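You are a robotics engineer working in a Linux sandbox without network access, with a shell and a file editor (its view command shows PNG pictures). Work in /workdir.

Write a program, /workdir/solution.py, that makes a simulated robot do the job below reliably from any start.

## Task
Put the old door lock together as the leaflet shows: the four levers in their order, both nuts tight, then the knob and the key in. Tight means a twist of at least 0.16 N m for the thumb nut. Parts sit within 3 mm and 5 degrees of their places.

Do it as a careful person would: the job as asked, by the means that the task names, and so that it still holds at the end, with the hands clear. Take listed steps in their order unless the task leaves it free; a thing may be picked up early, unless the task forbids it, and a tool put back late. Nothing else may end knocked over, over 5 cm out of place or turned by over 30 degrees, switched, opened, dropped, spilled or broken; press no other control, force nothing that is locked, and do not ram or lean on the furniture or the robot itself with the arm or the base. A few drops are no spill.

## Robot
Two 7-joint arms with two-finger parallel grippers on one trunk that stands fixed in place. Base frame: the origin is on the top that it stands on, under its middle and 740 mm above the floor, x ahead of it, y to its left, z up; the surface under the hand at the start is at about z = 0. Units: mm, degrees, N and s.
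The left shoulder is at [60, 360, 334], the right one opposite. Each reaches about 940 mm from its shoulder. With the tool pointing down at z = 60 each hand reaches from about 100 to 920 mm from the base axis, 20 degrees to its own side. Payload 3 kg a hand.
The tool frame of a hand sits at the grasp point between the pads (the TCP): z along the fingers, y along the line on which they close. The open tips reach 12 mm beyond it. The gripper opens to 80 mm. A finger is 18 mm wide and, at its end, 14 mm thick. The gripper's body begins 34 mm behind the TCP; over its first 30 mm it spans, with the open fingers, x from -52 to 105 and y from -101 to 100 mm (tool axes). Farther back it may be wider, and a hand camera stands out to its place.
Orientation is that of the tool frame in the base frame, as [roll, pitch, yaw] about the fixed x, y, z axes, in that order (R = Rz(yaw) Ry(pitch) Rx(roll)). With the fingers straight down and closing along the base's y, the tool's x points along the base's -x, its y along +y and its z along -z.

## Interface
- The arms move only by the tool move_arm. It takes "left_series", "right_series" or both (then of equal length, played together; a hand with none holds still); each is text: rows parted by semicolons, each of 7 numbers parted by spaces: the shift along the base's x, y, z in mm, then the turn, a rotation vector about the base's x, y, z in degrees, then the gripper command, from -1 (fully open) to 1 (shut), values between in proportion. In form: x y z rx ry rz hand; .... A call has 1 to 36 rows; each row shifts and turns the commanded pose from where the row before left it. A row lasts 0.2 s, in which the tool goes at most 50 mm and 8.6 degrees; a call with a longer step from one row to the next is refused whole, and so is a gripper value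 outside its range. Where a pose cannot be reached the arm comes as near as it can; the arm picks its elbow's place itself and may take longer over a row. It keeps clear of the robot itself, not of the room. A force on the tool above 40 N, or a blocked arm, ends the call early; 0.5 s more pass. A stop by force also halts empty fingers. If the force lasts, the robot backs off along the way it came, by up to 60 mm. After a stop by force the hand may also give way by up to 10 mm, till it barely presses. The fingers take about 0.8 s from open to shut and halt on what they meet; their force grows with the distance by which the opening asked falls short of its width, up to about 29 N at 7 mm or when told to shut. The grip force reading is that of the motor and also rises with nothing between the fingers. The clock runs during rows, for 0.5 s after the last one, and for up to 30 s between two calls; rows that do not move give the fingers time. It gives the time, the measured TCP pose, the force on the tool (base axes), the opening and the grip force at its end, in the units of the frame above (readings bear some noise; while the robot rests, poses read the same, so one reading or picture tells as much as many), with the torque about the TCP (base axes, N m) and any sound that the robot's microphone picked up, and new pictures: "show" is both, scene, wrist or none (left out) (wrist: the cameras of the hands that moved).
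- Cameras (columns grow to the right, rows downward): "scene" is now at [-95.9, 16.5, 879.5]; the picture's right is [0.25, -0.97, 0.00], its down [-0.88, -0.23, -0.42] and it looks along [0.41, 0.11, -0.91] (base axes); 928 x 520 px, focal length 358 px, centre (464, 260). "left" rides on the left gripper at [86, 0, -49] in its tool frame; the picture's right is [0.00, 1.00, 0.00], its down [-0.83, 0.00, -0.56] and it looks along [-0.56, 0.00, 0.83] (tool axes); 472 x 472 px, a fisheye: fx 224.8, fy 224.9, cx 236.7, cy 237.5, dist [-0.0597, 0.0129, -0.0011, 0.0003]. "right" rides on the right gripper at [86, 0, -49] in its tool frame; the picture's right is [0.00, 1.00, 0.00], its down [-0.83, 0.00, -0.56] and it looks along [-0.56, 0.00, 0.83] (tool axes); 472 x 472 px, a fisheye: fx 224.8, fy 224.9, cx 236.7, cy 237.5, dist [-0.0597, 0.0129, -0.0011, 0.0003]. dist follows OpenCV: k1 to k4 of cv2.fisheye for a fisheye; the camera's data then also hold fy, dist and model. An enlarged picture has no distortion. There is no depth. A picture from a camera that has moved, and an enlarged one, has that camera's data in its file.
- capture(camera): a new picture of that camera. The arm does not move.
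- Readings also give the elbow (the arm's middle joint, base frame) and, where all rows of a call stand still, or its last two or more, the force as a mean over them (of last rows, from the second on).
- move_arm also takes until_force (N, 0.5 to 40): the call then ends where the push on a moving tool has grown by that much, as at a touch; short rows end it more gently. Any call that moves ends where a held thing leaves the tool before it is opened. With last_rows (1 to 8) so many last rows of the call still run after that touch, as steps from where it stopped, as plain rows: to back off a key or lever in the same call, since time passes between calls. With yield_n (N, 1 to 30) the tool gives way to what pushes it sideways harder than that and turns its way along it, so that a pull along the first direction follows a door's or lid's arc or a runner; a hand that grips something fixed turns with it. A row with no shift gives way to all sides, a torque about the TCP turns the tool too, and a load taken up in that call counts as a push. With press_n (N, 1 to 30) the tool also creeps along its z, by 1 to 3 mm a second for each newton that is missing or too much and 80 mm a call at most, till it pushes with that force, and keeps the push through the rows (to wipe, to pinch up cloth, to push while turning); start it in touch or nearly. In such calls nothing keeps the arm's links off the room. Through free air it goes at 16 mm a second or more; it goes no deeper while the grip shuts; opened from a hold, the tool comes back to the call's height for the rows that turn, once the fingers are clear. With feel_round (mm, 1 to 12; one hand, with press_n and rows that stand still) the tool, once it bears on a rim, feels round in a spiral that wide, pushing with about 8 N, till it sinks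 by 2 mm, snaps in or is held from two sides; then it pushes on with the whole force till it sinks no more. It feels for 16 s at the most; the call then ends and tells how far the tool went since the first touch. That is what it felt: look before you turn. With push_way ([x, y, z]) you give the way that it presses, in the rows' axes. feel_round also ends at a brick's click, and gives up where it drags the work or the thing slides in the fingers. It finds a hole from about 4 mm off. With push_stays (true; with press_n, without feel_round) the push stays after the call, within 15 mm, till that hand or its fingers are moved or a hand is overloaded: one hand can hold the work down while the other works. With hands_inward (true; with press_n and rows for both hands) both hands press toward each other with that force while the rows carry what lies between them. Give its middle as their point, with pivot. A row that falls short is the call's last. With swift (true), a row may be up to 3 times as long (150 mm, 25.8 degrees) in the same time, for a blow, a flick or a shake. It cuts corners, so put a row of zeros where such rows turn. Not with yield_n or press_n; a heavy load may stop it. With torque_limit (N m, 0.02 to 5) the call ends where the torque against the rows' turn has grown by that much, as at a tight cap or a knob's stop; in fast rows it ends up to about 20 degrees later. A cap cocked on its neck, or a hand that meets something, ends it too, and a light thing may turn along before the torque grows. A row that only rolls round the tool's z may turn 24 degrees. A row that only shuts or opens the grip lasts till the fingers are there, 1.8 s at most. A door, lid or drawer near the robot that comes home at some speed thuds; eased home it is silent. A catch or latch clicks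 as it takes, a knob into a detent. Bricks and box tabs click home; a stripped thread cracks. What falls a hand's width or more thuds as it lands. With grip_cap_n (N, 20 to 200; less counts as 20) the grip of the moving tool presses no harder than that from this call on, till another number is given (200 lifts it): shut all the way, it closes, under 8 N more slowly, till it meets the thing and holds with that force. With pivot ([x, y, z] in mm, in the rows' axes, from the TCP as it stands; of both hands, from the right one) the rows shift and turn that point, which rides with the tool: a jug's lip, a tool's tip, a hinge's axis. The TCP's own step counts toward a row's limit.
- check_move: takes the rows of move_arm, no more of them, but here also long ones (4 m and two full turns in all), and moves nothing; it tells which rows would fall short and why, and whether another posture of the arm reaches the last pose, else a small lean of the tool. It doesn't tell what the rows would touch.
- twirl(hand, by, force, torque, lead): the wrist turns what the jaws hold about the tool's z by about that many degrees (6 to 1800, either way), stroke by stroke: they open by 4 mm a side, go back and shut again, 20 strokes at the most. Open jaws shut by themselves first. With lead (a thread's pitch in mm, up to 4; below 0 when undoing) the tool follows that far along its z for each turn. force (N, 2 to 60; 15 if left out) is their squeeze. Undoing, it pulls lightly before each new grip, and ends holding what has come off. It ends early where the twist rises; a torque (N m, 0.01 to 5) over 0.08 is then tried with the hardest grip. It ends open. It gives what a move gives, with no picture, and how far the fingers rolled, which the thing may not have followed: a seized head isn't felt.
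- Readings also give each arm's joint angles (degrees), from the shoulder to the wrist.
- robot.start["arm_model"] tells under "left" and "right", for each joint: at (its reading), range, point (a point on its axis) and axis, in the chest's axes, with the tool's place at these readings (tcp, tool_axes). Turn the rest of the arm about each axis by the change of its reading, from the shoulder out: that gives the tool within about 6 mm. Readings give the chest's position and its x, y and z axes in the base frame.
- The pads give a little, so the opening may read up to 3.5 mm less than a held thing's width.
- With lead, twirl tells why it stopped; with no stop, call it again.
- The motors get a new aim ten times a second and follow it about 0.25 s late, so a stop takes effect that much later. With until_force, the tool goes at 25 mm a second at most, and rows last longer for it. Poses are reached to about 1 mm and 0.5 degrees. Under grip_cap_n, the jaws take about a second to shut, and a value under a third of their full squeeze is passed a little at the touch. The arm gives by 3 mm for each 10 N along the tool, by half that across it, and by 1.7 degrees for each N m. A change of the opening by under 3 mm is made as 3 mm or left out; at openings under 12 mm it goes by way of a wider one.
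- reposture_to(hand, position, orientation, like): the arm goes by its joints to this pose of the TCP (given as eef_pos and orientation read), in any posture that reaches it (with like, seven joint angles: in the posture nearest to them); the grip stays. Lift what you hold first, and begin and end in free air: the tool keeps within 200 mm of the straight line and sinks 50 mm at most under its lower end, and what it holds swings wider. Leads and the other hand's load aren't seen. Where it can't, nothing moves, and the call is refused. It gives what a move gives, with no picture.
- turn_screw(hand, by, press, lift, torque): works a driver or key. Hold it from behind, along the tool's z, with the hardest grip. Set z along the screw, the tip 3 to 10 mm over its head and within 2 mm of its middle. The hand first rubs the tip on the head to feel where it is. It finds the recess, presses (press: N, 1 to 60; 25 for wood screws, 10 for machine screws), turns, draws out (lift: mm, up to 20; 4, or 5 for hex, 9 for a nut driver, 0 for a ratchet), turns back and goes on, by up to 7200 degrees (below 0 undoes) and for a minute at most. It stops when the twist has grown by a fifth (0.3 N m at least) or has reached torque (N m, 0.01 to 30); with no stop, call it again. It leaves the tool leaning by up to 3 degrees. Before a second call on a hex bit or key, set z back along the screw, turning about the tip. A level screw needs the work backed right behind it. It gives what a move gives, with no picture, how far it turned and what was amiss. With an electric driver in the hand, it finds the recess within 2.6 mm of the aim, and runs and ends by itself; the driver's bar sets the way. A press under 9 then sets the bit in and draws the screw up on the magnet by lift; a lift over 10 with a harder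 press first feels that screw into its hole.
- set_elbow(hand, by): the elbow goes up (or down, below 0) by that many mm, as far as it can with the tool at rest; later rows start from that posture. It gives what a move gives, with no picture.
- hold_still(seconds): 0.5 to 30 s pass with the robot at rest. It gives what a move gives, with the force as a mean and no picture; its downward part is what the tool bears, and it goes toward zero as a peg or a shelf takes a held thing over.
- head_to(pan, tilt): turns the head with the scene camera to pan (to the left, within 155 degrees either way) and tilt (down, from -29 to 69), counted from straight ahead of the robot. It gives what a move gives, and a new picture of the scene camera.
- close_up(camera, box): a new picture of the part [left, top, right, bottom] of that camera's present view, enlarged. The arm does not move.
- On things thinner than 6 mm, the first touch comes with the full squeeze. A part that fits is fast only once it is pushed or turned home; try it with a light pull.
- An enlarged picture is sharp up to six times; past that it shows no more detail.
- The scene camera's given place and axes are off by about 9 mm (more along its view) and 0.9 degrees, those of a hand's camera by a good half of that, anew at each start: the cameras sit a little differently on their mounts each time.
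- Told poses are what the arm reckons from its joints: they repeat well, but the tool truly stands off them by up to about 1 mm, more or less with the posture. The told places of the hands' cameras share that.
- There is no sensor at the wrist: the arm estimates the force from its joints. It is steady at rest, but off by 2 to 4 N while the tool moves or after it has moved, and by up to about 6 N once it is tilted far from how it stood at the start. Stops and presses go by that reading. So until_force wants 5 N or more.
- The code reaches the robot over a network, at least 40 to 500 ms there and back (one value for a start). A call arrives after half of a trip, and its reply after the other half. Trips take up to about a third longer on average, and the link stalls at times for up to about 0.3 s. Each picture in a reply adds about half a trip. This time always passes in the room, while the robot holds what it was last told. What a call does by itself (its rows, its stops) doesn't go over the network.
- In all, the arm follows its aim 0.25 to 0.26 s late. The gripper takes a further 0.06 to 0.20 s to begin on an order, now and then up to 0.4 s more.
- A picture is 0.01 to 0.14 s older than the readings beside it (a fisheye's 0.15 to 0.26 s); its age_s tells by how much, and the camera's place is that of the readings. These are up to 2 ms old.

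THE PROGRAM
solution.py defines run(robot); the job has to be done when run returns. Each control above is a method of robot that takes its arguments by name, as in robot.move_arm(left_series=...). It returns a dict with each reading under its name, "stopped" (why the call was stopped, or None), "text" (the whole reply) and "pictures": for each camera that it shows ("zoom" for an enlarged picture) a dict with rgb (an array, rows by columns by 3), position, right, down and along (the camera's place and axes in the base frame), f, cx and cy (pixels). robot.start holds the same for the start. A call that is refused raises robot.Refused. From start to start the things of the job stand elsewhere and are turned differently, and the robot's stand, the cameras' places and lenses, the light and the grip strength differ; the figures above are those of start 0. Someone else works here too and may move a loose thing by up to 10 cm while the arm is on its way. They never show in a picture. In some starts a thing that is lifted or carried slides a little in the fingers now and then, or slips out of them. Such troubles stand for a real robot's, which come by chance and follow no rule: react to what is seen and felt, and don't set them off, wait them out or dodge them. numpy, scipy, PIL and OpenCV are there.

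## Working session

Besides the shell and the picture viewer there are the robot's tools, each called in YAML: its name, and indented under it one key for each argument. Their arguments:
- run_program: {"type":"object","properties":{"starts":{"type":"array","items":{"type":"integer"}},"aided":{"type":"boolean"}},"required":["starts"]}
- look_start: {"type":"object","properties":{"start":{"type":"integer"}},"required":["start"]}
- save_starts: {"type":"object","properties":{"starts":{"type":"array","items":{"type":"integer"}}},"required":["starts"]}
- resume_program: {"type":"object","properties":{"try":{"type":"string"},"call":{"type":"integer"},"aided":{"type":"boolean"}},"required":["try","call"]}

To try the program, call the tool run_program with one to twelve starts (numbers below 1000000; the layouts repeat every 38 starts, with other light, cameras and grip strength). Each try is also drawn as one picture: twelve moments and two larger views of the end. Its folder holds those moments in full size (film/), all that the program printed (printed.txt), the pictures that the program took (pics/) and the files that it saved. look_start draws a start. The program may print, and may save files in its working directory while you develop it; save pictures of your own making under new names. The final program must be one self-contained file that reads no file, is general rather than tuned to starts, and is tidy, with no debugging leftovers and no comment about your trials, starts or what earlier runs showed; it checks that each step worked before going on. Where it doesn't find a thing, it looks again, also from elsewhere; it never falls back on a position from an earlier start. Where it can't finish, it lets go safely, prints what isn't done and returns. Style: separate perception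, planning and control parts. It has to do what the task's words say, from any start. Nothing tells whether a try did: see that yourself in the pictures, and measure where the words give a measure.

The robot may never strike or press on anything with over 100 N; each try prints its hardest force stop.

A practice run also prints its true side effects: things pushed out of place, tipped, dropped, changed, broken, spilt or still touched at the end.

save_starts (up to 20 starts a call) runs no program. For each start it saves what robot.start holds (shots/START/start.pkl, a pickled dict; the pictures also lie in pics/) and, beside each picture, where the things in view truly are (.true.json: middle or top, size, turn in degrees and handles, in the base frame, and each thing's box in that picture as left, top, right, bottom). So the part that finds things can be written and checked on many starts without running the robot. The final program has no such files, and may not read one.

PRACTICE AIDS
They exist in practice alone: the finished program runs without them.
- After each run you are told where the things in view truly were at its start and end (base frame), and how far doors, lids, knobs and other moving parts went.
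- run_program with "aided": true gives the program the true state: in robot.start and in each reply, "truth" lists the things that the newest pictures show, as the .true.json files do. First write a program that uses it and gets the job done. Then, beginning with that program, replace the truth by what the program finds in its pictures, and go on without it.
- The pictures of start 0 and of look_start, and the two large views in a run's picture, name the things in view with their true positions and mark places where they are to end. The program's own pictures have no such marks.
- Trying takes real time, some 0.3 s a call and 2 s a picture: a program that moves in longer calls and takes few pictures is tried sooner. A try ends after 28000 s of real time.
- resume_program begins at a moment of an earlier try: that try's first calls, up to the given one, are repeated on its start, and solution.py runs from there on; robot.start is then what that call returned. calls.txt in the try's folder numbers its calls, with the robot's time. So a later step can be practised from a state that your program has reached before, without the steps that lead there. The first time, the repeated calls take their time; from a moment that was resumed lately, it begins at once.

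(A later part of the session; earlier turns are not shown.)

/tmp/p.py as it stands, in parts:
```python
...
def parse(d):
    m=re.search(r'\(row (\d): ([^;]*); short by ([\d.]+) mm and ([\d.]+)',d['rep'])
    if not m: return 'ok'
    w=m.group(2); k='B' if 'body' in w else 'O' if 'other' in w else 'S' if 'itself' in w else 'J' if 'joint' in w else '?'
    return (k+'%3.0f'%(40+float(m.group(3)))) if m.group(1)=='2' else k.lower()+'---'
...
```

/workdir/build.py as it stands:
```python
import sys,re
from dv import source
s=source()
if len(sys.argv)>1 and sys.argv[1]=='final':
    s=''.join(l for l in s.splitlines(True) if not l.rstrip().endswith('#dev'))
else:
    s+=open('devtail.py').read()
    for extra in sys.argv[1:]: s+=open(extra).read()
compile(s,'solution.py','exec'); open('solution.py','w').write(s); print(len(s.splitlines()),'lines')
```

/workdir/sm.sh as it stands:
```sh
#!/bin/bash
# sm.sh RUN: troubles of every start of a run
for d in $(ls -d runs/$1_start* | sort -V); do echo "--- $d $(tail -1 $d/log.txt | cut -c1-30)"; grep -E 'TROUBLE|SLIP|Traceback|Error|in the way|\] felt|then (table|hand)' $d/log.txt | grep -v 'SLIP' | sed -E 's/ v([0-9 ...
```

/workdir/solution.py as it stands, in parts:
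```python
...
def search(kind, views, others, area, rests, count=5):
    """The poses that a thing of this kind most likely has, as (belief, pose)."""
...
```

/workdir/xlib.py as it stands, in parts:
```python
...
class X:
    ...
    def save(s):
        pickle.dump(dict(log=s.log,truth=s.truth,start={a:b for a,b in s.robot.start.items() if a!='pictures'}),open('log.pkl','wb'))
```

```bash
cd /workdir; ./sm.sh 064 80 700; python3 fin.py 064
```

```text
--- runs/064_start77 [549 v185 1873s] ===== end (49
[133 v59] then table;

--- runs/064_start97 [716 v265 2548s] ===== end (51
[150 v63] felt [-1.03 -0.53 0.04 -1.23 0.11 0.02] [0.9, 0.0, 1.7];[229 v119] in the way latch;[242 v122] then table;[489 v207] ! the first nut is no longer where it was ;[520 v216] then table;[602 v237] felt [-0.52 0.85 5.37 0.09 -0.05 0. ] [3.3, 0.1, 2.1];

--- runs/064_start100 [783 v254 2520s] ===== end (47
[174 v68] then table;[323 v123] ! the black lever slipped out of the fingers ;[374 v138] ! the follower slipped out of the fingers ;[400 v144] ! the follower slipped out of the fingers ;[431 v151] then hand;[522 v181] ! the cover slipped out of the fingers ;[568 v197] ! the first nut is no longer where it was ;[584 v203] in the way knob;[601 v206] then table;

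--- runs/064_start101 [554 v189 2151s] ===== end (47
[425 v153] then table;

--- runs/064_start102 [580 v185 2033s] ===== end (45
[419 v145] felt [-0.72 0.39 4.1 -0.03 -0.16 0.2 ] [0.2, -1.2, 1.6];

--- runs/064_start103 [615 v198 2077s] ===== end (49
[328 v114] ! the latch is no longer where it was ;[347 v119] then table;[523 v172] then table;

064_start100 dea 1/0/0 bra 0/-1/0 ste 0/-1/0 cop 0/-2/0 bla 0/-3/0 lat 1/-1/0 fol 1/1/0 cov 1/0/0 kno 2/0/0 key 1/0/0 [45.0, 45.0]
064_start101 dea 1/0/0 bra 1/0/0 ste 1/0/0 cop 1/-1/0 bla 1/-1/0 lat 1/0/0 fol 0/3/0 cov 0/0/0 kno 1/0/0 key 0/1/0 [45.0, 45.0]
064_start102 dea 1/0/0 bra 0/0/0 ste 0/0/0 cop 0/0/0 bla 0/0/0 lat 1/-1/0 fol 0/-1/0 cov 0/0/0 kno 0/-1/0 key 0/-1/0 [45.0, 45.0]
064_start103 dea 0/0/0 bra 1/-1/0 ste 0/-1/0 cop 1/-1/0 bla 0/-1/0 lat 0/0/0 fol 0/-1/0 cov 0/0/0 kno 0/0/0 key 1/-1/2 [45.0, 45.0]
064_start77 dea 1/0/0 bra 0/0/0 ste 0/0/0 cop 0/0/0 bla 1/1/0 lat 1/0/0 fol 1/0/0 cov 1/0/0 kno 1/0/0 key 0/-1/0 [45.0, 45.0]
064_start97 dea 1/-1/0 bra 0/-1/0 ste 0/-1/0 cop 0/-2/0 bla 0/-3/0 lat 0/-1/0 fol 0/0/0 cov 0/0/0 kno 1/0/0 key 2/0/2 [45.0, 45.0]
```

```bash
cd /workdir; python3 build.py final; cp solution.py /tmp/final_064.py; awk 'length>120' solution.py | wc -l; python3 -m pyflakes solution.py 2>&1 | head; python3 - <<'EOF'
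import ast,re
s=open('/workdir/solution.py').read(); t=ast.parse(s)
names=set()
for n in ast.walk(t):
    if isinstance(n,(ast.FunctionDef,ast.ClassDef)): names.add(n.name)
for n in t.body:
    if isinstance(n,ast.Assign):
        for x in ast.walk(n.targets[0]):
            if isinstance(x,ast.Name): names.add(x.id)
    if isinstance(n,(ast.Import,ast.ImportFrom)):
        for a in n.names: names.add((a.asname or a.name).split('.')[0])
print('unused',[n for n in names if len(re.findall(r'\b'+n+r'\b',s))<2 and not n.startswith('__')])
print([l for l in s.splitlines() if re.search(r'#dev|\blog\(|\bmark\(|truth|open\(|pickle|\bwatch\(|TODO|trial|start \d',l)])
print(len(s.splitlines()))
EOF
sed -n 1,40p solution.py
```

```text
2728 lines
0
python3.13: No module named pyflakes
unused []
['    red, green, blue = np.moveaxis(np.log(cv2.GaussianBlur(rgb.astype(np.float32), (0, 0), blur) + 4), -1, 0)', '    reaches = [*np.geomspace(max(reach, 0.6), 0.6, 3 + int(2 * np.log(1 + reach))), 0.5]', '                    self.reopen()', '    def reopen(self):']
2728
"""Puts the old door lock together as its leaflet shows.

Parts of this file: shapes (what the things look like), perception (where they are),
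planning (how an arm can take and bring them), control (moving the robot) and the job.
Lengths are mm and angles degrees; a pose is a 4 x 4 matrix in the base frame.
"""
import contextlib
import functools
import heapq
import itertools
from collections import namedtuple

import cv2
import numpy as np
from scipy.optimize import least_squares
from scipy.spatial import ConvexHull, cKDTree
from scipy.spatial.transform import Rotation

X, Y, Z = np.eye(3)
HANDS = ('left', 'right')


class Trouble(Exception):
    """Something did not work out; the text says what."""


class NoWay(Trouble):
    """An arm cannot be brought where it is needed."""


class Lost(Trouble):
    """A thing is not found anywhere."""


def shift(x=0.0, y=0.0, z=0.0):
    offset = np.stack(np.broadcast_arrays(x, y, z), -1)
    pose = np.tile(np.eye(4), (*offset.shape[:-1], 1, 1))
    pose[..., :3, 3] = offset
    return pose
```

run_program:
  starts: [1000,1003,1006,1009,1012,1015]

```text
start 1000: the program ran to its end; ended at 1955 s after 798 calls; force stops 0; side effects: none; picture: runs/065_start1000/film.png
truly, at the start (base frame, mm): dead bolt middle [391.0, 402.0, 20.0], turned -174.0 degrees; brass lock lever middle [345.0, 422.0, 16.0], turned 8.0 degrees; steel lock lever middle [359.0, 323.0, 16.0], turned 8.0 degrees; copper lock lever middle [338.0, 471.0, 16.0], turned 8.0 degrees; black lock lever middle [352.0, 372.0, 16.0], turned 8.0 degrees; latch bolt middle [182.0, 186.0, 6.0], turned -78.0 degrees; brass follower middle [453.0, 70.0, 11.0], turned 140.0 degrees; lock cover middle [130.0, -189.0, 9.0], turned 30.0 degrees; white door knob middle [148.0, 34.0, 33.0], turned 105.0 degrees; iron door key middle [420.0, -229.0, 43.0], turned -65.0 degrees;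 thumb nut middle [253.0, -223.0, 8.0], turned -141.0 degrees; thumb nut middle [322.0, -381.0, 8.0], turned 149.0 degrees; leaflet middle [601.0, 92.0, 133.0], turned -86.0 degrees; lock parts board middle [358.0, 348.0, 8.0], turned -82.0 degrees; knob block middle [400.0, -185.0, 13.0], turned -65.0 degrees; lock case middle [300.0, 50.0, 30.0], turned -90.0 degrees
truly, at the end (base frame, mm): dead bolt middle [278.0, 88.0, 24.0], turned -90.0 degrees; brass lock lever middle [278.0, 70.0, 20.0], turned -90.0 degrees; steel lock lever middle [278.0, 70.0, 23.0], turned -90.0 degrees; copper lock lever middle [278.0, 70.0, 25.0], turned -90.0 degrees; black lock lever middle [278.0, 69.0, 28.0], turned -91.0 degrees; brass follower middle [300.0, 11.0, 27.0], turned 90.0 degrees; lock cover middle [301.0, 50.0, 43.0], turned -90.0 degrees; white door knob middle [300.0, 11.0, 53.0], turned 0.0 degrees; iron door key middle [305.0, 78.0, 54.0], turned -90.0 degrees; thumb nut middle [266.0, -5.0, 45.0], turned -14.0 degrees; thumb nut middle [305.0, 109.0, 45.0], turned 113.0 degrees

start 1003: the program ran to its end; ended at 1677 s after 764 calls; force stops 0; side effects: none; picture: runs/065_start1003/film.png
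truly, at the start (base frame, mm): dead bolt middle [238.0, 191.0, 23.0], turned -160.0 degrees; brass lock lever middle [257.0, 373.0, 16.0], turned -5.0 degrees; steel lock lever middle [248.0, 274.0, 16.0], turned -5.0 degrees; copper lock lever middle [263.0, 423.0, 16.0], turned -4.0 degrees; black lock lever middle [252.0, 323.0, 16.0], turned -5.0 degrees; latch bolt middle [329.0, 444.0, 14.0], turned -138.0 degrees; brass follower middle [447.0, -135.0, 11.0], turned -102.0 degrees; lock cover middle [182.0, -220.0, 9.0], turned -118.0 degrees; white door knob middle [468.0, -233.0, 33.0], turned 157.0 degrees; iron door key middle [364.0, -317.0, 43.0], turned -64.0 degrees; thumb nut middle [557.0, -352.0, 8.0], turned -15.0 degrees; thumb nut middle [269.0, -480.0, 8.0], turned 83.0 degrees; leaflet middle [634.0, -59.0, 133.0], turned -94.0 degrees; knob block middle [343.0, -274.0, 13.0], turned -64.0 degrees; lock parts board middle [252.0, 298.0, 8.0], turned -95.0 degrees; lock case middle [350.0, 0.0, 30.0], turned -90.0 degrees
truly, at the end (base frame, mm): dead bolt middle [328.0, 38.0, 24.0], turned -90.0 degrees; brass lock lever middle [328.0, 20.0, 20.0], turned -93.0 degrees; steel lock lever middle [328.0, 19.0, 23.0], turned -93.0 degrees; copper lock lever middle [328.0, 19.0, 25.0], turned -93.0 degrees; black lock lever middle [328.0, 19.0, 28.0], turned -93.0 degrees; latch bolt middle [373.0, 15.0, 22.0], turned -91.0 degrees; brass follower middle [349.0, -39.0, 27.0], turned -94.0 degrees; lock cover middle [350.0, 1.0, 43.0], turned -91.0 degrees; white door knob middle [349.0, -40.0, 53.0], turned -180.0 degrees; iron door key middle [355.0, 27.0, 54.0], turned -90.0 degrees; thumb nut middle [315.0, -55.0, 45.0], turned 90.0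 degrees; thumb nut middle [355.0, 58.0, 45.0], turned -40.0 degrees

start 1006: the program ran to its end; ended at 1492 s after 663 calls; force stops 0; side effects: none; picture: runs/065_start1006/film.png
truly, at the start (base frame, mm): dead bolt middle [287.0, 283.0, 26.0], turned -5.0 degrees; brass lock lever middle [263.0, 288.0, 16.0], turned 19.0 degrees; steel lock lever middle [296.0, 194.0, 16.0], turned 19.0 degrees; copper lock lever middle [246.0, 336.0, 16.0], turned 19.0 degrees; black lock lever middle [279.0, 241.0, 16.0], turned 19.0 degrees; latch bolt middle [264.0, 52.0, 9.0], turned -14.0 degrees; brass follower middle [482.0, -46.0, 11.0], turned -138.0 degrees; lock cover middle [297.0, -279.0, 9.0], turned 82.0 degrees; white door knob middle [322.0, -464.0, 33.0], turned 122.0 degrees; iron door key middle [417.0, -325.0, 43.0], turned -117.0 degrees; thumb nut middle [197.0, -202.0, 8.0], turned 52.0 degrees; thumb nut middle [197.0, -386.0, 8.0], turned 131.0 degrees; leaflet middle [621.0, -113.0, 133.0], turned -91.0 degrees; knob block middle [439.0, -282.0, 13.0], turned -117.0 degrees; lock case middle [350.0, -100.0, 30.0], turned -90.0 degrees; lock parts board middle [289.0, 218.0, 8.0], turned -71.0 degrees
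truly, at the end (base frame, mm): dead bolt middle [328.0, -63.0, 24.0], turned -90.0 degrees; brass lock lever middle [329.0, -81.0, 20.0], turned -91.0 degrees; steel lock lever middle [328.0, -81.0, 23.0], turned -91.0 degrees; copper lock lever middle [328.0, -80.0, 25.0], turned -88.0 degrees; black lock lever middle [328.0, -81.0, 28.0], turned -91.0 degrees; latch bolt middle [374.0, -83.0, 22.0], turned -90.0 degrees; brass follower middle [350.0, -140.0, 27.0], turned 90.0 degrees; lock cover middle [350.0, -100.0, 43.0], turned -90.0 degrees; white door knob middle [350.0, -140.0, 53.0], turned -180.0 degrees; iron door key middle [355.0, -72.0, 54.0], turned -90.0 degrees; thumb nut middle [356.0, -41.0, 45.0], turned 26.0 degrees; thumb nut middle [316.0, -155.0, 45.0], turned -66.0 degrees

start 1009: the program ran to its end; ended at 1756 s after 768 calls; force stops 0; side effects: none; picture: runs/065_start1009/film.png
truly, at the start (base frame, mm): dead bolt middle [201.0, 3.0, 10.0], turned -78.0 degrees; brass lock lever middle [387.0, 260.0, 16.0], turned 7.0 degrees; steel lock lever middle [398.0, 161.0, 16.0], turned 7.0 degrees; copper lock lever middle [381.0, 309.0, 16.0], turned 8.0 degrees; black lock lever middle [392.0, 211.0, 16.0], turned 6.0 degrees; latch bolt middle [376.0, 266.0, 24.0], turned -66.0 degrees; brass follower middle [332.0, 390.0, 11.0], turned -100.0 degrees; lock cover middle [160.0, -103.0, 9.0], turned -107.0 degrees; white door knob middle [361.0, -216.0, 33.0], turned 9.0 degrees; iron door key middle [440.0, -402.0, 43.0], turned -73.0 degrees; thumb nut middle [210.0, -232.0, 8.0], turned 94.0 degrees; thumb nut middle [331.0, -348.0, 8.0], turned -130.0 degrees; leaflet middle [617.0, -23.0, 133.0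], turned -85.0 degrees; knob block middle [426.0, -355.0, 13.0], turned -73.0 degrees; lock parts board middle [397.0, 186.0, 8.0], turned -83.0 degrees; lock case middle [350.0, -100.0, 30.0], turned -90.0 degrees
truly, at the end (base frame, mm): dead bolt middle [328.0, -63.0, 24.0], turned -90.0 degrees; brass lock lever middle [329.0, -82.0, 20.0], turned -90.0 degrees; steel lock lever middle [329.0, -82.0, 23.0], turned -90.0 degrees; copper lock lever middle [329.0, -81.0, 25.0], turned -90.0 degrees; black lock lever middle [329.0, -82.0, 28.0], turned -91.0 degrees; latch bolt middle [375.0, -86.0, 22.0], turned -90.0 degrees; brass follower middle [351.0, -140.0, 27.0], turned -90.0 degrees; lock cover middle [351.0, -101.0, 43.0], turned -90.0 degrees; white door knob middle [351.0, -140.0, 53.0], turned 0.0 degrees; iron door key middle [356.0, -73.0, 54.0], turned -90.0 degrees; thumb nut middle [356.0, -42.0, 45.0], turned 91.0 degrees; thumb nut middle [316.0, -156.0, 45.0], turned -126.0 degrees

start 1012: the program ran to its end; ended at 1222 s after 606 calls; force stops 0; side effects: none; picture: runs/065_start1012/film.png
truly, at the start (base frame, mm): dead bolt middle [287.0, 399.0, 26.0], turned 129.0 degrees; brass lock lever middle [269.0, 360.0, 16.0], turned -6.0 degrees; steel lock lever middle [258.0, 260.0, 16.0], turned -6.0 degrees; copper lock lever middle [274.0, 409.0, 16.0], turned -6.0 degrees; black lock lever middle [264.0, 310.0, 16.0], turned -6.0 degrees; latch bolt middle [523.0, 264.0, 6.0], turned 178.0 degrees; brass follower middle [440.0, 140.0, 11.0], turned -106.0 degrees; lock cover middle [279.0, -224.0, 9.0], turned 88.0 degrees; white door knob middle [84.0, -148.0, 33.0], turned 5.0 degrees; iron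 door key middle [464.0, -281.0, 43.0], turned -85.0 degrees; thumb nut middle [146.0, -223.0, 8.0], turned 83.0 degrees; thumb nut middle [471.0, -61.0, 8.0], turned 29.0 degrees; leaflet middle [634.0, -30.0, 133.0], turned -84.0 degrees; knob block middle [459.0, -233.0, 13.0], turned -85.0 degrees; lock case middle [350.0, 0.0, 30.0], turned -90.0 degrees; lock parts board middle [263.0, 285.0, 8.0], turned -96.0 degrees
truly, at the end (base frame, mm): dead bolt middle [328.0, 39.0, 24.0], turned -90.0 degrees; brass lock lever middle [327.0, 19.0, 20.0], turned -90.0 degrees; steel lock lever middle [328.0, 19.0, 23.0], turned -90.0 degrees; copper lock lever middle [328.0, 20.0, 25.0], turned -91.0 degrees; black lock lever middle [328.0, 19.0, 28.0], turned -91.0 degrees; latch bolt middle [373.0, 16.0, 22.0], turned -90.0 degrees; brass follower middle [349.0, -40.0, 27.0], turned -89.0 degrees; lock cover middle [349.0, 0.0, 43.0], turned -91.0 degrees; white door knob middle [350.0, -40.0, 53.0], turned -89.0 degrees; iron door key middle [354.0, 28.0, 54.0], turned -89.0 degrees; thumb nut middle [355.0, 58.0, 45.0], turned 20.0 degrees; thumb nut middle [315.0, -55.0, 45.0], turned 65.0 degrees

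start 1015: the program ran to its end; ended at 1545 s after 618 calls; force stops 0; side effects: none; picture: runs/065_start1015/film.png
truly, at the start (base frame, mm): dead bolt middle [332.0, 172.0, 26.0], turned 73.0 degrees; brass lock lever middle [396.0, 379.0, 16.0], turned -23.0 degrees; steel lock lever middle [357.0, 287.0, 16.0], turned -23.0 degrees; copper lock lever middle [415.0, 426.0, 16.0], turned -23.0 degrees; black lock lever middle [376.0, 333.0, 16.0], turned -23.0 degrees; latch bolt middle [294.0, 399.0, 11.0], turned 162.0 degrees; brass follower middle [197.0, 14.0, 11.0], turned 120.0 degrees; lock cover middle [179.0, -194.0, 9.0], turned -138.0 degrees; white door knob middle [205.0, -339.0, 33.0], turned -142.0 degrees; iron door key middle [481.0, -317.0, 43.0], turned -101.0 degrees; thumb nut middle [392.0, -263.0, 8.0], turned 171.0 degrees; thumb nut middle [412.0, -175.0, 8.0], turned 73.0 degrees; knob block middle [490.0, -270.0, 13.0], turned -101.0 degrees; lock parts board middle [368.0, 309.0, 8.0], turned -113.0 degrees; leaflet middle [634.0, 62.0, 133.0], turned -96.0 degrees; lock case middle [350.0, 0.0, 30.0], turned -90.0 degrees
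truly, at the end (base frame, mm): dead bolt middle [328.0, 39.0, 24.0], turned -91.0 degrees; brass lock lever middle [328.0, 18.0, 20.0], turned -90.0 degrees; steel lock lever middle [328.0, 19.0, 23.0], turned -90.0 degrees; copper lock lever middle [328.0, 18.0, 25.0], turned -91.0 degrees; black lock lever middle [327.0, 18.0, 28.0], turned -91.0 degrees; latch bolt middle [374.0, 16.0, 22.0], turned -90.0 degrees; lock cover middle [350.0, 0.0, 43.0], turned -90.0 degrees; white door knob middle [349.0, -41.0, 53.0], turned 180.0 degrees; iron door key middle [355.0, 28.0, 54.0], turned -90.0 degrees; thumb nut middle [315.0, -56.0, 45.0], turned -68.0 degrees; thumb nut middle [355.0, 58.0, 45.0], turned 169.0 degrees
```

```bash
cd /workdir; for d in runs/065_*; do echo "$d: printed=[$(cat $d/printed.txt | cut -c1-200)]"; done; ls runs/065_start1000 runs/065_start1000/film; grep -i twirl runs/065_start1000/calls.txt | cut -c1-330
```

```text
runs/065_start1000: printed=[]
runs/065_start1003: printed=[]
runs/065_start1006: printed=[]
runs/065_start1009: printed=[]
runs/065_start1012: printed=[]
runs/065_start1015: printed=[]
runs/065_start1000:
calls.txt
film
film.png
pics
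printed.txt
solution.py

runs/065_start1000/film:
00_0s.png
01_57s.png
02_97s.png
03_173s.png
04_269s.png
05_431s.png
06_596s.png
07_863s.png
08_1032s.png
09_1355s.png
10_1583s.png
11_1955s.png
459 929.2 s twirl
461 979.9 s twirl
463 1031.0 s twirl
465 1068.8 s twirl
504 1183.8 s twirl
506 1235.6 s twirl
508 1287.2 s twirl
510 1301.3 s twirl
```

View /workdir/runs/065_start1000/film.png

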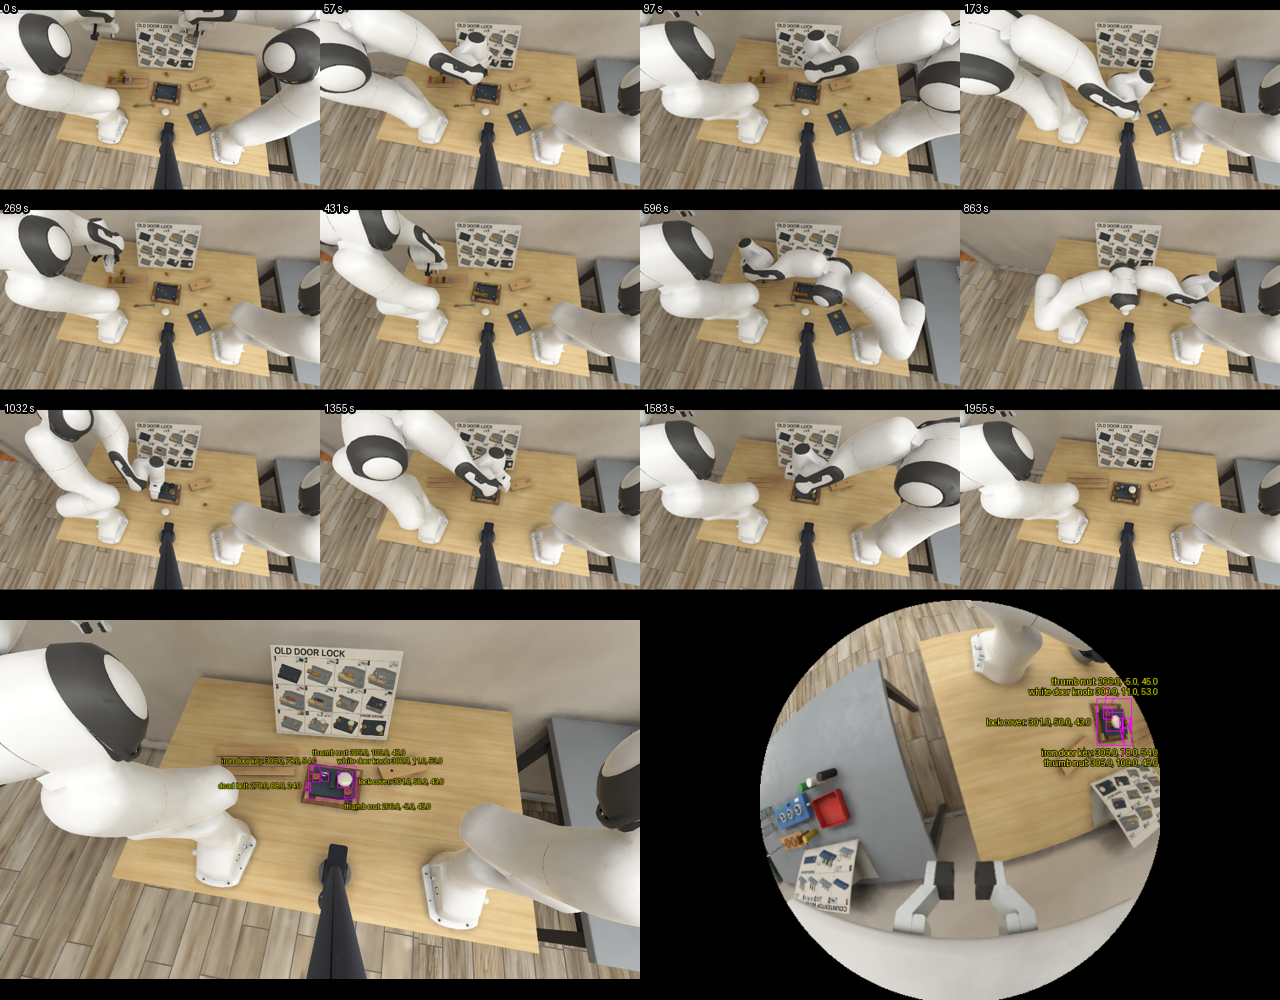

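```bash
cd /workdir; grep -n "def twirl" -A12 solution.py; ls runs/065_start1000/pics | head -5; ls runs/065_start1000/pics | wc -l; sed -n 1,3p runs/065_start1000/calls.txt; for d in runs/065_*; do echo $d $(grep -n twirl $d/calls.txt | awk '{print $1}' | cut -d: -f2 | tr '\n' ' '); done; grep -h -i "twirl\|twist" runs/064_start97/log.txt | cut -c1-260 | tail -5
```

```text
2042:    def twirl(self, hand, by, torque, lead):
2043-        """Turns what is between the fingers; tells whether the twist rose to the torque. The fingers end open."""
2044-        self.loads.pop(hand, None)
2045-        stopped = self.call('twirl', hand=hand, by=by, torque=torque, lead=lead, force=25)['stopped']
2046-        self.commands[hand] = 1 - 2 * self.opening(hand) / FULL_OPENING
2047-        return 'torque' in (stopped or '')
2048-
2049-    def look(self, hand, points, margin):
2050-        """An enlarged picture of some points."""
2051-        camera, tool = self.cameras[hand], self.tool(hand)
2052-        reply = self.call('close_up', camera=hand, box=camera.box(tool, np.atleast_2d(points), margin))
2053-        return View(reply['pictures']['zoom'], camera, tool, self.opening(hand))
2054-
000_left.json
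000_left.png
000_right.json
000_right.png
000_scene.json
542
1 3.2 s move_arm
2 5.8 s move_arm
3 7.7 s reposture_to
runs/065_start1000 459 461 463 465 504 506 508 510
runs/065_start1003 509 511 513 515 599 601 603 605
runs/065_start1006 471 473 475 477 546 548 550 552
runs/065_start1009 487 489 491 493 558 560 562 564
runs/065_start1012 476 478 480 482 514 516 518 520
runs/065_start1015 461 463 465 467 499 501 503 505
[605 v237 1973s] twirl 720 0.25 None 720.00 <315.8 -155.5 52.5 | -179.3 0.4 -60.5>
[607 v237 2121s] twirl 720 0.25 None 720.00 <315.7 -155.1 52.7 | -179.7 0.3 -60.7>
[609 v237 2309s] twirl 720 0.25 None 528.00 <315.7 -155.1 55.0 | 180.0 0.3 -46.8>
[611 v237 2345s] stopped twirl the twist at the wrist rose to the torque asked for
[611 v237 2345s] twirl 720 0.25 the twist at the wrist rose to the torque asked for 2.00 <316.7 -156.3 53.1 | 179.9 -0.1 -51.7>
```

```bash
cd /workdir; cat > /tmp/m.py <<'EOF'
import sys,glob,re
from PIL import Image,ImageDraw
def pre(run,lo,hi):
    calls=[l.split() for l in open(run+'/calls.txt')]
    first=[int(c[0]) for c in calls if c[3]=='twirl'][0]
    n=sum(c[3]=='close_up' for c in calls if int(c[0])<first)
    fs=sorted(f for f in glob.glob(run+'/pics/*.png') if not f.split('/')[-1].startswith('000_'))
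    return fs[n-lo:n-hi]
rows=[pre('runs/'+r,int(sys.argv[1]),int(sys.argv[2])) for r in sys.argv[3:]]
fs=sum(rows,[]); W=200; C=7
im=Image.new('RGB',(W*C,W*((len(fs)+C-1)//C)))
for k,f in enumerate(fs):
    p=Image.open(f).convert('RGB'); p.thumbnail((W,W)); ImageDraw.Draw(p).text((2,2),f.split('start')[1].replace('/pics/',' ')[:9],fill=(0,0,255),font_size=14); im.paste(p,(k%C*W,k//C*W))
im.save('/tmp/a.png')
EOF
python3 /tmp/m.py 30 16 065_start1000 065_start1015
```

```text
(no output)
```

View /tmp/a.png

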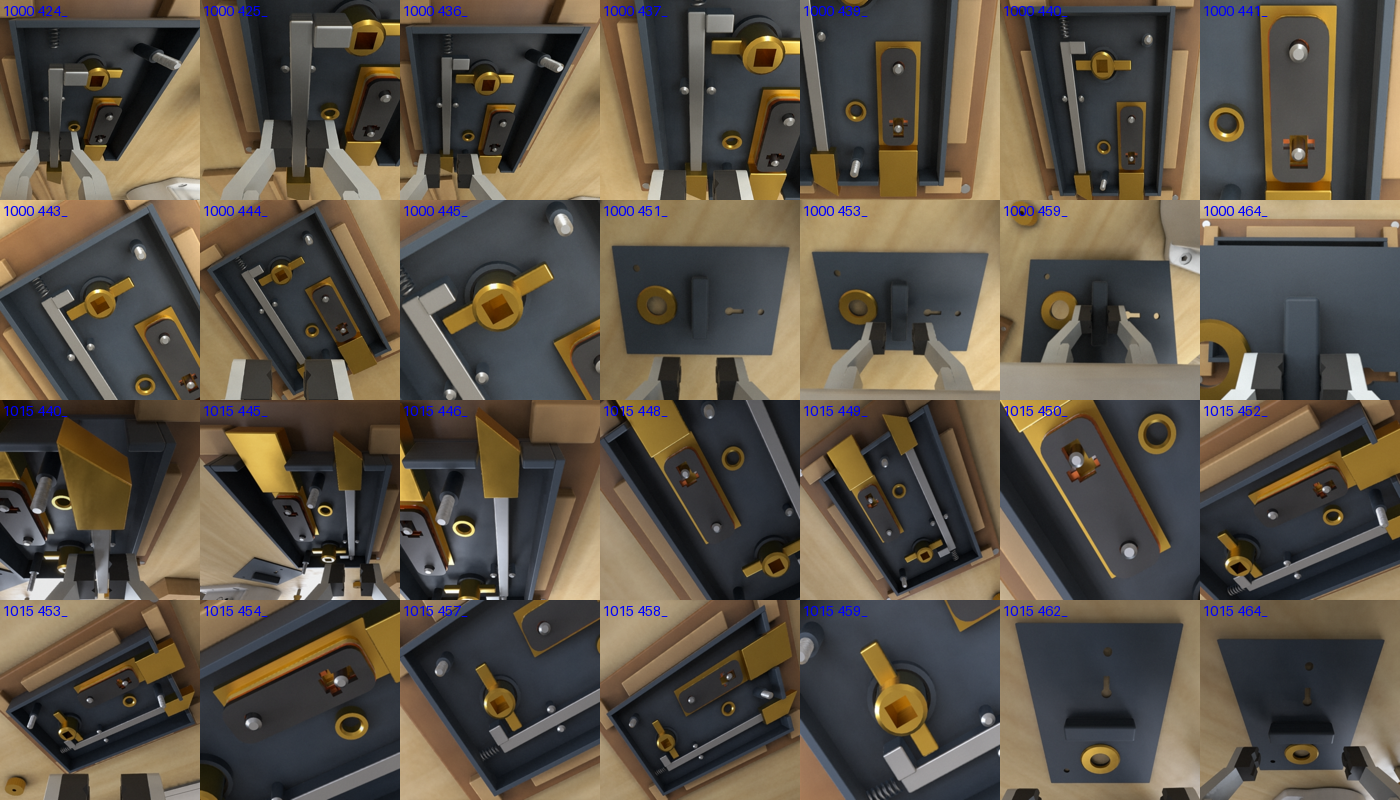

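run_program:
  starts: [1018,1021,1024,1028,1031,1034]

```text
start 1018: the program ran to its end; ended at 1459 s after 612 calls; force stops 0; side effects: none; picture: runs/066_start1018/film.png
truly, at the start (base frame, mm): dead bolt middle [254.0, 458.0, 8.0], turned 93.0 degrees; brass lock lever middle [331.0, 400.0, 16.0], turned 2.0 degrees; steel lock lever middle [334.0, 300.0, 16.0], turned 2.0 degrees; copper lock lever middle [330.0, 450.0, 16.0], turned 2.0 degrees; black lock lever middle [333.0, 350.0, 18.0], turned 2.0 degrees; latch bolt middle [376.0, 353.0, 19.0], turned 63.0 degrees; brass follower middle [215.0, 179.0, 11.0], turned -10.0 degrees; lock cover middle [161.0, 35.0, 9.0], turned 97.0 degrees; white door knob middle [295.0, -416.0, 33.0], turned -132.0 degrees; iron door key middle [300.0, -321.0, 43.0], turned -106.0 degrees; thumb nut middle [375.0, -153.0, 8.0], turned 38.0 degrees; thumb nut middle [458.0, -231.0, 8.0], turned 155.0 degrees; leaflet middle [644.0, -62.0, 133.0], turned -85.0 degrees; lock case middle [350.0, 0.0, 30.0], turned -90.0 degrees; lock parts board middle [336.0, 325.0, 8.0], turned -88.0 degrees
truly, at the end (base frame, mm): dead bolt middle [328.0, 38.0, 24.0], turned -90.0 degrees; brass lock lever middle [328.0, 19.0, 20.0], turned -90.0 degrees; steel lock lever middle [329.0, 19.0, 23.0], turned -92.0 degrees; copper lock lever middle [328.0, 19.0, 25.0], turned -90.0 degrees; black lock lever middle [328.0, 19.0, 28.0], turned -91.0 degrees; latch bolt middle [373.0, 15.0, 22.0], turned -90.0 degrees; brass follower middle [349.0, -40.0, 27.0], turned 93.0 degrees; lock cover middle [350.0, 0.0, 43.0], turned -90.0 degrees; white door knob middle [349.0, -40.0, 53.0], turned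 -174.0 degrees; iron door key middle [355.0, 28.0, 54.0], turned -91.0 degrees; thumb nut middle [355.0, 58.0, 45.0], turned 58.0 degrees; thumb nut middle [316.0, -56.0, 45.0], turned 157.0 degrees

start 1021: the program ran to its end; ended at 1954 s after 814 calls; force stops 0; side effects: none; picture: runs/066_start1021/film.png
truly, at the start (base frame, mm): dead bolt middle [481.0, 256.0, 8.0], turned 72.0 degrees; brass lock lever middle [333.0, 282.0, 16.0], turned 0.0 degrees; steel lock lever middle [332.0, 181.0, 16.0], turned 0.0 degrees; copper lock lever middle [333.0, 332.0, 16.0], turned 0.0 degrees; black lock lever middle [335.0, 233.0, 16.0], turned -3.0 degrees; latch bolt middle [364.0, 211.0, 14.0], turned 160.0 degrees; brass follower middle [96.0, 53.0, 11.0], turned -4.0 degrees; lock cover middle [151.0, -497.0, 9.0], turned 11.0 degrees; white door knob middle [355.0, -437.0, 33.0], turned -3.0 degrees; iron door key middle [308.0, -417.0, 43.0], turned -86.0 degrees; thumb nut middle [180.0, -104.0, 8.0], turned -102.0 degrees; thumb nut middle [362.0, -255.0, 8.0], turned 68.0 degrees; leaflet middle [550.0, -195.0, 133.0], turned -90.0 degrees; lock case middle [350.0, -100.0, 30.0], turned -90.0 degrees; lock parts board middle [335.0, 207.0, 8.0], turned -90.0 degrees; knob block middle [305.0, -369.0, 13.0], turned -86.0 degrees
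truly, at the end (base frame, mm): dead bolt middle [328.0, -62.0, 24.0], turned -89.0 degrees; brass lock lever middle [328.0, -81.0, 20.0], turned -89.0 degrees; steel lock lever middle [327.0, -81.0, 23.0], turned -89.0 degrees; copper lock lever middle [327.0, -81.0, 25.0], turned -89.0 degrees; black lock lever middle [327.0, -81.0, 28.0], turned -89.0 degrees; latch bolt middle [374.0, -83.0, 22.0], turned -89.0 degrees; lock cover middle [349.0, -100.0, 43.0], turned -90.0 degrees; white door knob middle [349.0, -140.0, 53.0], turned 2.0 degrees; iron door key middle [354.0, -72.0, 54.0], turned -90.0 degrees; thumb nut middle [315.0, -155.0, 45.0], turned -21.0 degrees; thumb nut middle [355.0, -41.0, 45.0], turned -95.0 degrees

start 1024: the program ran to its end; ended at 1654 s after 622 calls; force stops 0; side effects: none; picture: runs/066_start1024/film.png
truly, at the start (base frame, mm): dead bolt middle [383.0, 334.0, 16.0], turned 142.0 degrees; brass lock lever middle [314.0, 389.0, 16.0], turned 5.0 degrees; steel lock lever middle [324.0, 289.0, 16.0], turned 6.0 degrees; copper lock lever middle [309.0, 439.0, 16.0], turned 6.0 degrees; black lock lever middle [306.0, 353.0, 16.0], turned -31.0 degrees; latch bolt middle [289.0, 196.0, 17.0], turned 40.0 degrees; brass follower middle [206.0, -56.0, 11.0], turned 132.0 degrees; lock cover middle [169.0, -209.0, 9.0], turned 36.0 degrees; white door knob middle [331.0, -219.0, 33.0], turned -14.0 degrees; iron door key middle [463.0, -305.0, 43.0], turned -64.0 degrees; thumb nut middle [482.0, -58.0, 8.0], turned 35.0 degrees; thumb nut middle [294.0, -136.0, 8.0], turned 26.0 degrees; leaflet middle [658.0, 12.0, 133.0], turned -88.0 degrees; lock parts board middle [324.0, 314.0, 8.0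], turned -84.0 degrees; knob block middle [442.0, -261.0, 13.0], turned -64.0 degrees; lock case middle [350.0, 0.0, 30.0], turned -90.0 degrees
truly, at the end (base frame, mm): dead bolt middle [328.0, 38.0, 24.0], turned -90.0 degrees; brass lock lever middle [328.0, 19.0, 20.0], turned -91.0 degrees; steel lock lever middle [328.0, 20.0, 23.0], turned -90.0 degrees; copper lock lever middle [328.0, 19.0, 25.0], turned -91.0 degrees; black lock lever middle [328.0, 20.0, 28.0], turned -90.0 degrees; latch bolt middle [374.0, 15.0, 22.0], turned -90.0 degrees; lock cover middle [351.0, 0.0, 43.0], turned -91.0 degrees; white door knob middle [350.0, -39.0, 53.0], turned 179.0 degrees; iron door key middle [356.0, 28.0, 54.0], turned -89.0 degrees; thumb nut middle [315.0, -55.0, 45.0], turned -37.0 degrees; thumb nut middle [356.0, 58.0, 45.0], turned 175.0 degrees

start 1028: the program ran to its end; ended at 1697 s after 686 calls; force stops 0; side effects: none; picture: runs/066_start1028/film.png
truly, at the start (base frame, mm): dead bolt middle [468.0, 405.0, 8.0], turned 165.0 degrees; brass lock lever middle [283.0, 397.0, 16.0], turned 11.0 degrees; steel lock lever middle [302.0, 299.0, 16.0], turned 11.0 degrees; copper lock lever middle [274.0, 446.0, 16.0], turned 11.0 degrees; black lock lever middle [292.0, 348.0, 16.0], turned 11.0 degrees; latch bolt middle [214.0, 479.0, 17.0], turned -56.0 degrees; brass follower middle [243.0, 85.0, 11.0], turned 65.0 degrees; lock cover middle [79.0, -182.0, 9.0], turned -172.0 degrees; white door knob middle [442.0, -266.0, 33.0], turned -15.0 degrees; iron door key middle [340.0, -238.0, 43.0], turned -76.0 degrees; thumb nut middle [207.0, -173.0, 8.0], turned -50.0 degrees; thumb nut middle [159.0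, 56.0, 8.0], turned 14.0 degrees; leaflet middle [614.0, 82.0, 133.0], turned -99.0 degrees; lock case middle [350.0, 50.0, 30.0], turned -90.0 degrees; lock parts board middle [299.0, 324.0, 8.0], turned -79.0 degrees; knob block middle [329.0, -191.0, 13.0], turned -76.0 degrees
truly, at the end (base frame, mm): dead bolt middle [328.0, 89.0, 24.0], turned -90.0 degrees; brass lock lever middle [328.0, 70.0, 20.0], turned -90.0 degrees; steel lock lever middle [328.0, 69.0, 23.0], turned -90.0 degrees; copper lock lever middle [327.0, 70.0, 25.0], turned -89.0 degrees; black lock lever middle [327.0, 69.0, 28.0], turned -89.0 degrees; latch bolt middle [373.0, 66.0, 22.0], turned -89.0 degrees; brass follower middle [349.0, 10.0, 27.0], turned -89.0 degrees; lock cover middle [349.0, 50.0, 43.0], turned -90.0 degrees; white door knob middle [349.0, 11.0, 53.0], turned -179.0 degrees; iron door key middle [354.0, 78.0, 54.0], turned -89.0 degrees; thumb nut middle [355.0, 108.0, 45.0], turned 0.0 degrees; thumb nut middle [316.0, -6.0, 45.0], turned 9.0 degrees

start 1031: the program ran to its end; ended at 1120 s after 628 calls; force stops 0; side effects: none; picture: runs/066_start1031/film.png
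truly, at the start (base frame, mm): dead bolt middle [375.0, 358.0, 8.0], turned 95.0 degrees; brass lock lever middle [268.0, 452.0, 16.0], turned -17.0 degrees; steel lock lever middle [239.0, 356.0, 16.0], turned -17.0 degrees; copper lock lever middle [283.0, 499.0, 16.0], turned -17.0 degrees; black lock lever middle [253.0, 404.0, 16.0], turned -17.0 degrees; latch bolt middle [254.0, 415.0, 24.0], turned -117.0 degrees; brass follower middle [424.0, 248.0, 11.0], turned -145.0 degrees; lock cover middle [173.0, -172.0, 9.0], turned -27.0 degrees; white door knob middle [388.0, -118.0, 16.0], turned 86.0 degrees; iron door key middle [333.0, -255.0, 43.0], turned -105.0 degrees; thumb nut middle [37.0, -224.0, 8.0], turned 3.0 degrees; thumb nut middle [166.0, -18.0, 8.0], turned -165.0 degrees; leaflet middle [544.0, -54.0, 133.0], turned -79.0 degrees; lock parts board middle [248.0, 379.0, 8.0], turned -107.0 degrees; lock case middle [300.0, 50.0, 30.0], turned -90.0 degrees; knob block middle [345.0, -208.0, 13.0], turned -105.0 degrees
truly, at the end (base frame, mm): dead bolt middle [278.0, 89.0, 24.0], turned -89.0 degrees; brass lock lever middle [278.0, 70.0, 20.0], turned -90.0 degrees; steel lock lever middle [278.0, 69.0, 23.0], turned -90.0 degrees; copper lock lever middle [278.0, 70.0, 25.0], turned -90.0 degrees; black lock lever middle [278.0, 69.0, 28.0], turned -90.0 degrees; latch bolt middle [324.0, 66.0, 22.0], turned -90.0 degrees; brass follower middle [300.0, 10.0, 27.0], turned -91.0 degrees; lock cover middle [300.0, 50.0, 43.0], turned -90.0 degrees; white door knob middle [388.0, -118.0, 16.0], turned 86.0 degrees; iron door key middle [333.0, -255.0, 43.0], turned -105.0 degrees; thumb nut middle [37.0, -224.0, 8.0], turned 3.0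 degrees; thumb nut middle [306.0, 108.0, 45.0], turned 50.0 degrees
Stopped, because the second nut is not found. Not done: second nut, knob, key.

start 1034: the program ran to its end; ended at 1267 s after 620 calls; force stops 0; side effects: none; picture: runs/066_start1034/film.png
truly, at the start (base frame, mm): dead bolt middle [173.0, 193.0, 16.0], turned -104.0 degrees; brass lock lever middle [229.0, 235.0, 16.0], turned 9.0 degrees; steel lock lever middle [246.0, 136.0, 16.0], turned 10.0 degrees; copper lock lever middle [221.0, 284.0, 16.0], turned 10.0 degrees; black lock lever middle [238.0, 186.0, 16.0], turned 10.0 degrees; latch bolt middle [305.0, 402.0, 6.0], turned -135.0 degrees; brass follower middle [480.0, 163.0, 11.0], turned -122.0 degrees; white door knob middle [251.0, -431.0, 33.0], turned -180.0 degrees; iron door key middle [408.0, -402.0, 43.0], turned -98.0 degrees; thumb nut middle [284.0, -253.0, 8.0], turned 21.0 degrees; thumb nut middle [127.0, -129.0, 8.0], turned 172.0 degrees; leaflet middle [585.0, -127.0, 133.0], turned -88.0 degrees; lock case middle [350.0, -100.0, 30.0], turned -90.0 degrees; knob block middle [415.0, -355.0, 13.0], turned -98.0 degrees
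truly, at the end (base frame, mm): dead bolt middle [328.0, -61.0, 24.0], turned -90.0 degrees; brass lock lever middle [328.0, -81.0, 20.0], turned -91.0 degrees; latch bolt middle [374.0, -84.0, 22.0], turned -90.0 degrees; brass follower middle [350.0, -139.0, 27.0], turned 91.0 degrees; lock cover middle [350.0, -99.0, 43.0], turned -90.0 degrees; white door knob middle [350.0, -139.0, 53.0], turned 90.0 degrees; iron door key middle [354.0, -72.0, 54.0], turned -90.0 degrees; thumb nut middle [355.0, -42.0, 45.0], turned 123.0 degrees; thumb nut middle [315.0, -155.0, 45.0], turned -157.0 degrees
```

```bash
cd /workdir; for d in runs/066_*; do echo $d $(grep twirl $d/calls.txt | awk '{print $1}' | tr '\n' ' '); done; python3 - <<'EOF'
import glob,json
from PIL import Image,ImageDraw
fs=sorted(f for f in glob.glob('/workdir/runs/066_start1031/pics/*.png') if '/000_' not in f)
print(len(fs),[f[-14:] for f in fs[:12]])
sel=fs[10:20]
W=350;C=4
sel=[f for f in fs[5:10]+fs[15:20]]+['/workdir/runs/066_start1031/pics/000_scene.png']
im=Image.new('RGB',(W*C,W*3))
for k,f in enumerate(sel):
    p=Image.open(f).convert('RGB'); p.thumbnail((W,W)); ImageDraw.Draw(p).text((2,2),f[-14:],fill=(0,0,255),font_size=14); im.paste(p,(k%C*W,k//C*W))
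im.save('/tmp/a.png')
EOF
```

```text
runs/066_start1018 479 481 483 485 518 520 522 524
runs/066_start1021 475 477 479 505 506 507 675 677 679 681 720 722 724 726
runs/066_start1024 489 491 493 495 497 531 533 535 537
runs/066_start1028 467 469 471 473 509 511 513 515
runs/066_start1031 542 544 546 548
runs/066_start1034 463 465 467 469 505 507 509 511
253 ['s/007_zoom.png', 's/008_zoom.png', 's/010_zoom.png', 's/011_zoom.png', 's/012_zoom.png', 's/014_zoom.png', 's/015_zoom.png', 's/016_zoom.png', 's/017_zoom.png', 's/018_zoom.png', 's/022_zoom.png', 's/023_zoom.png']
```

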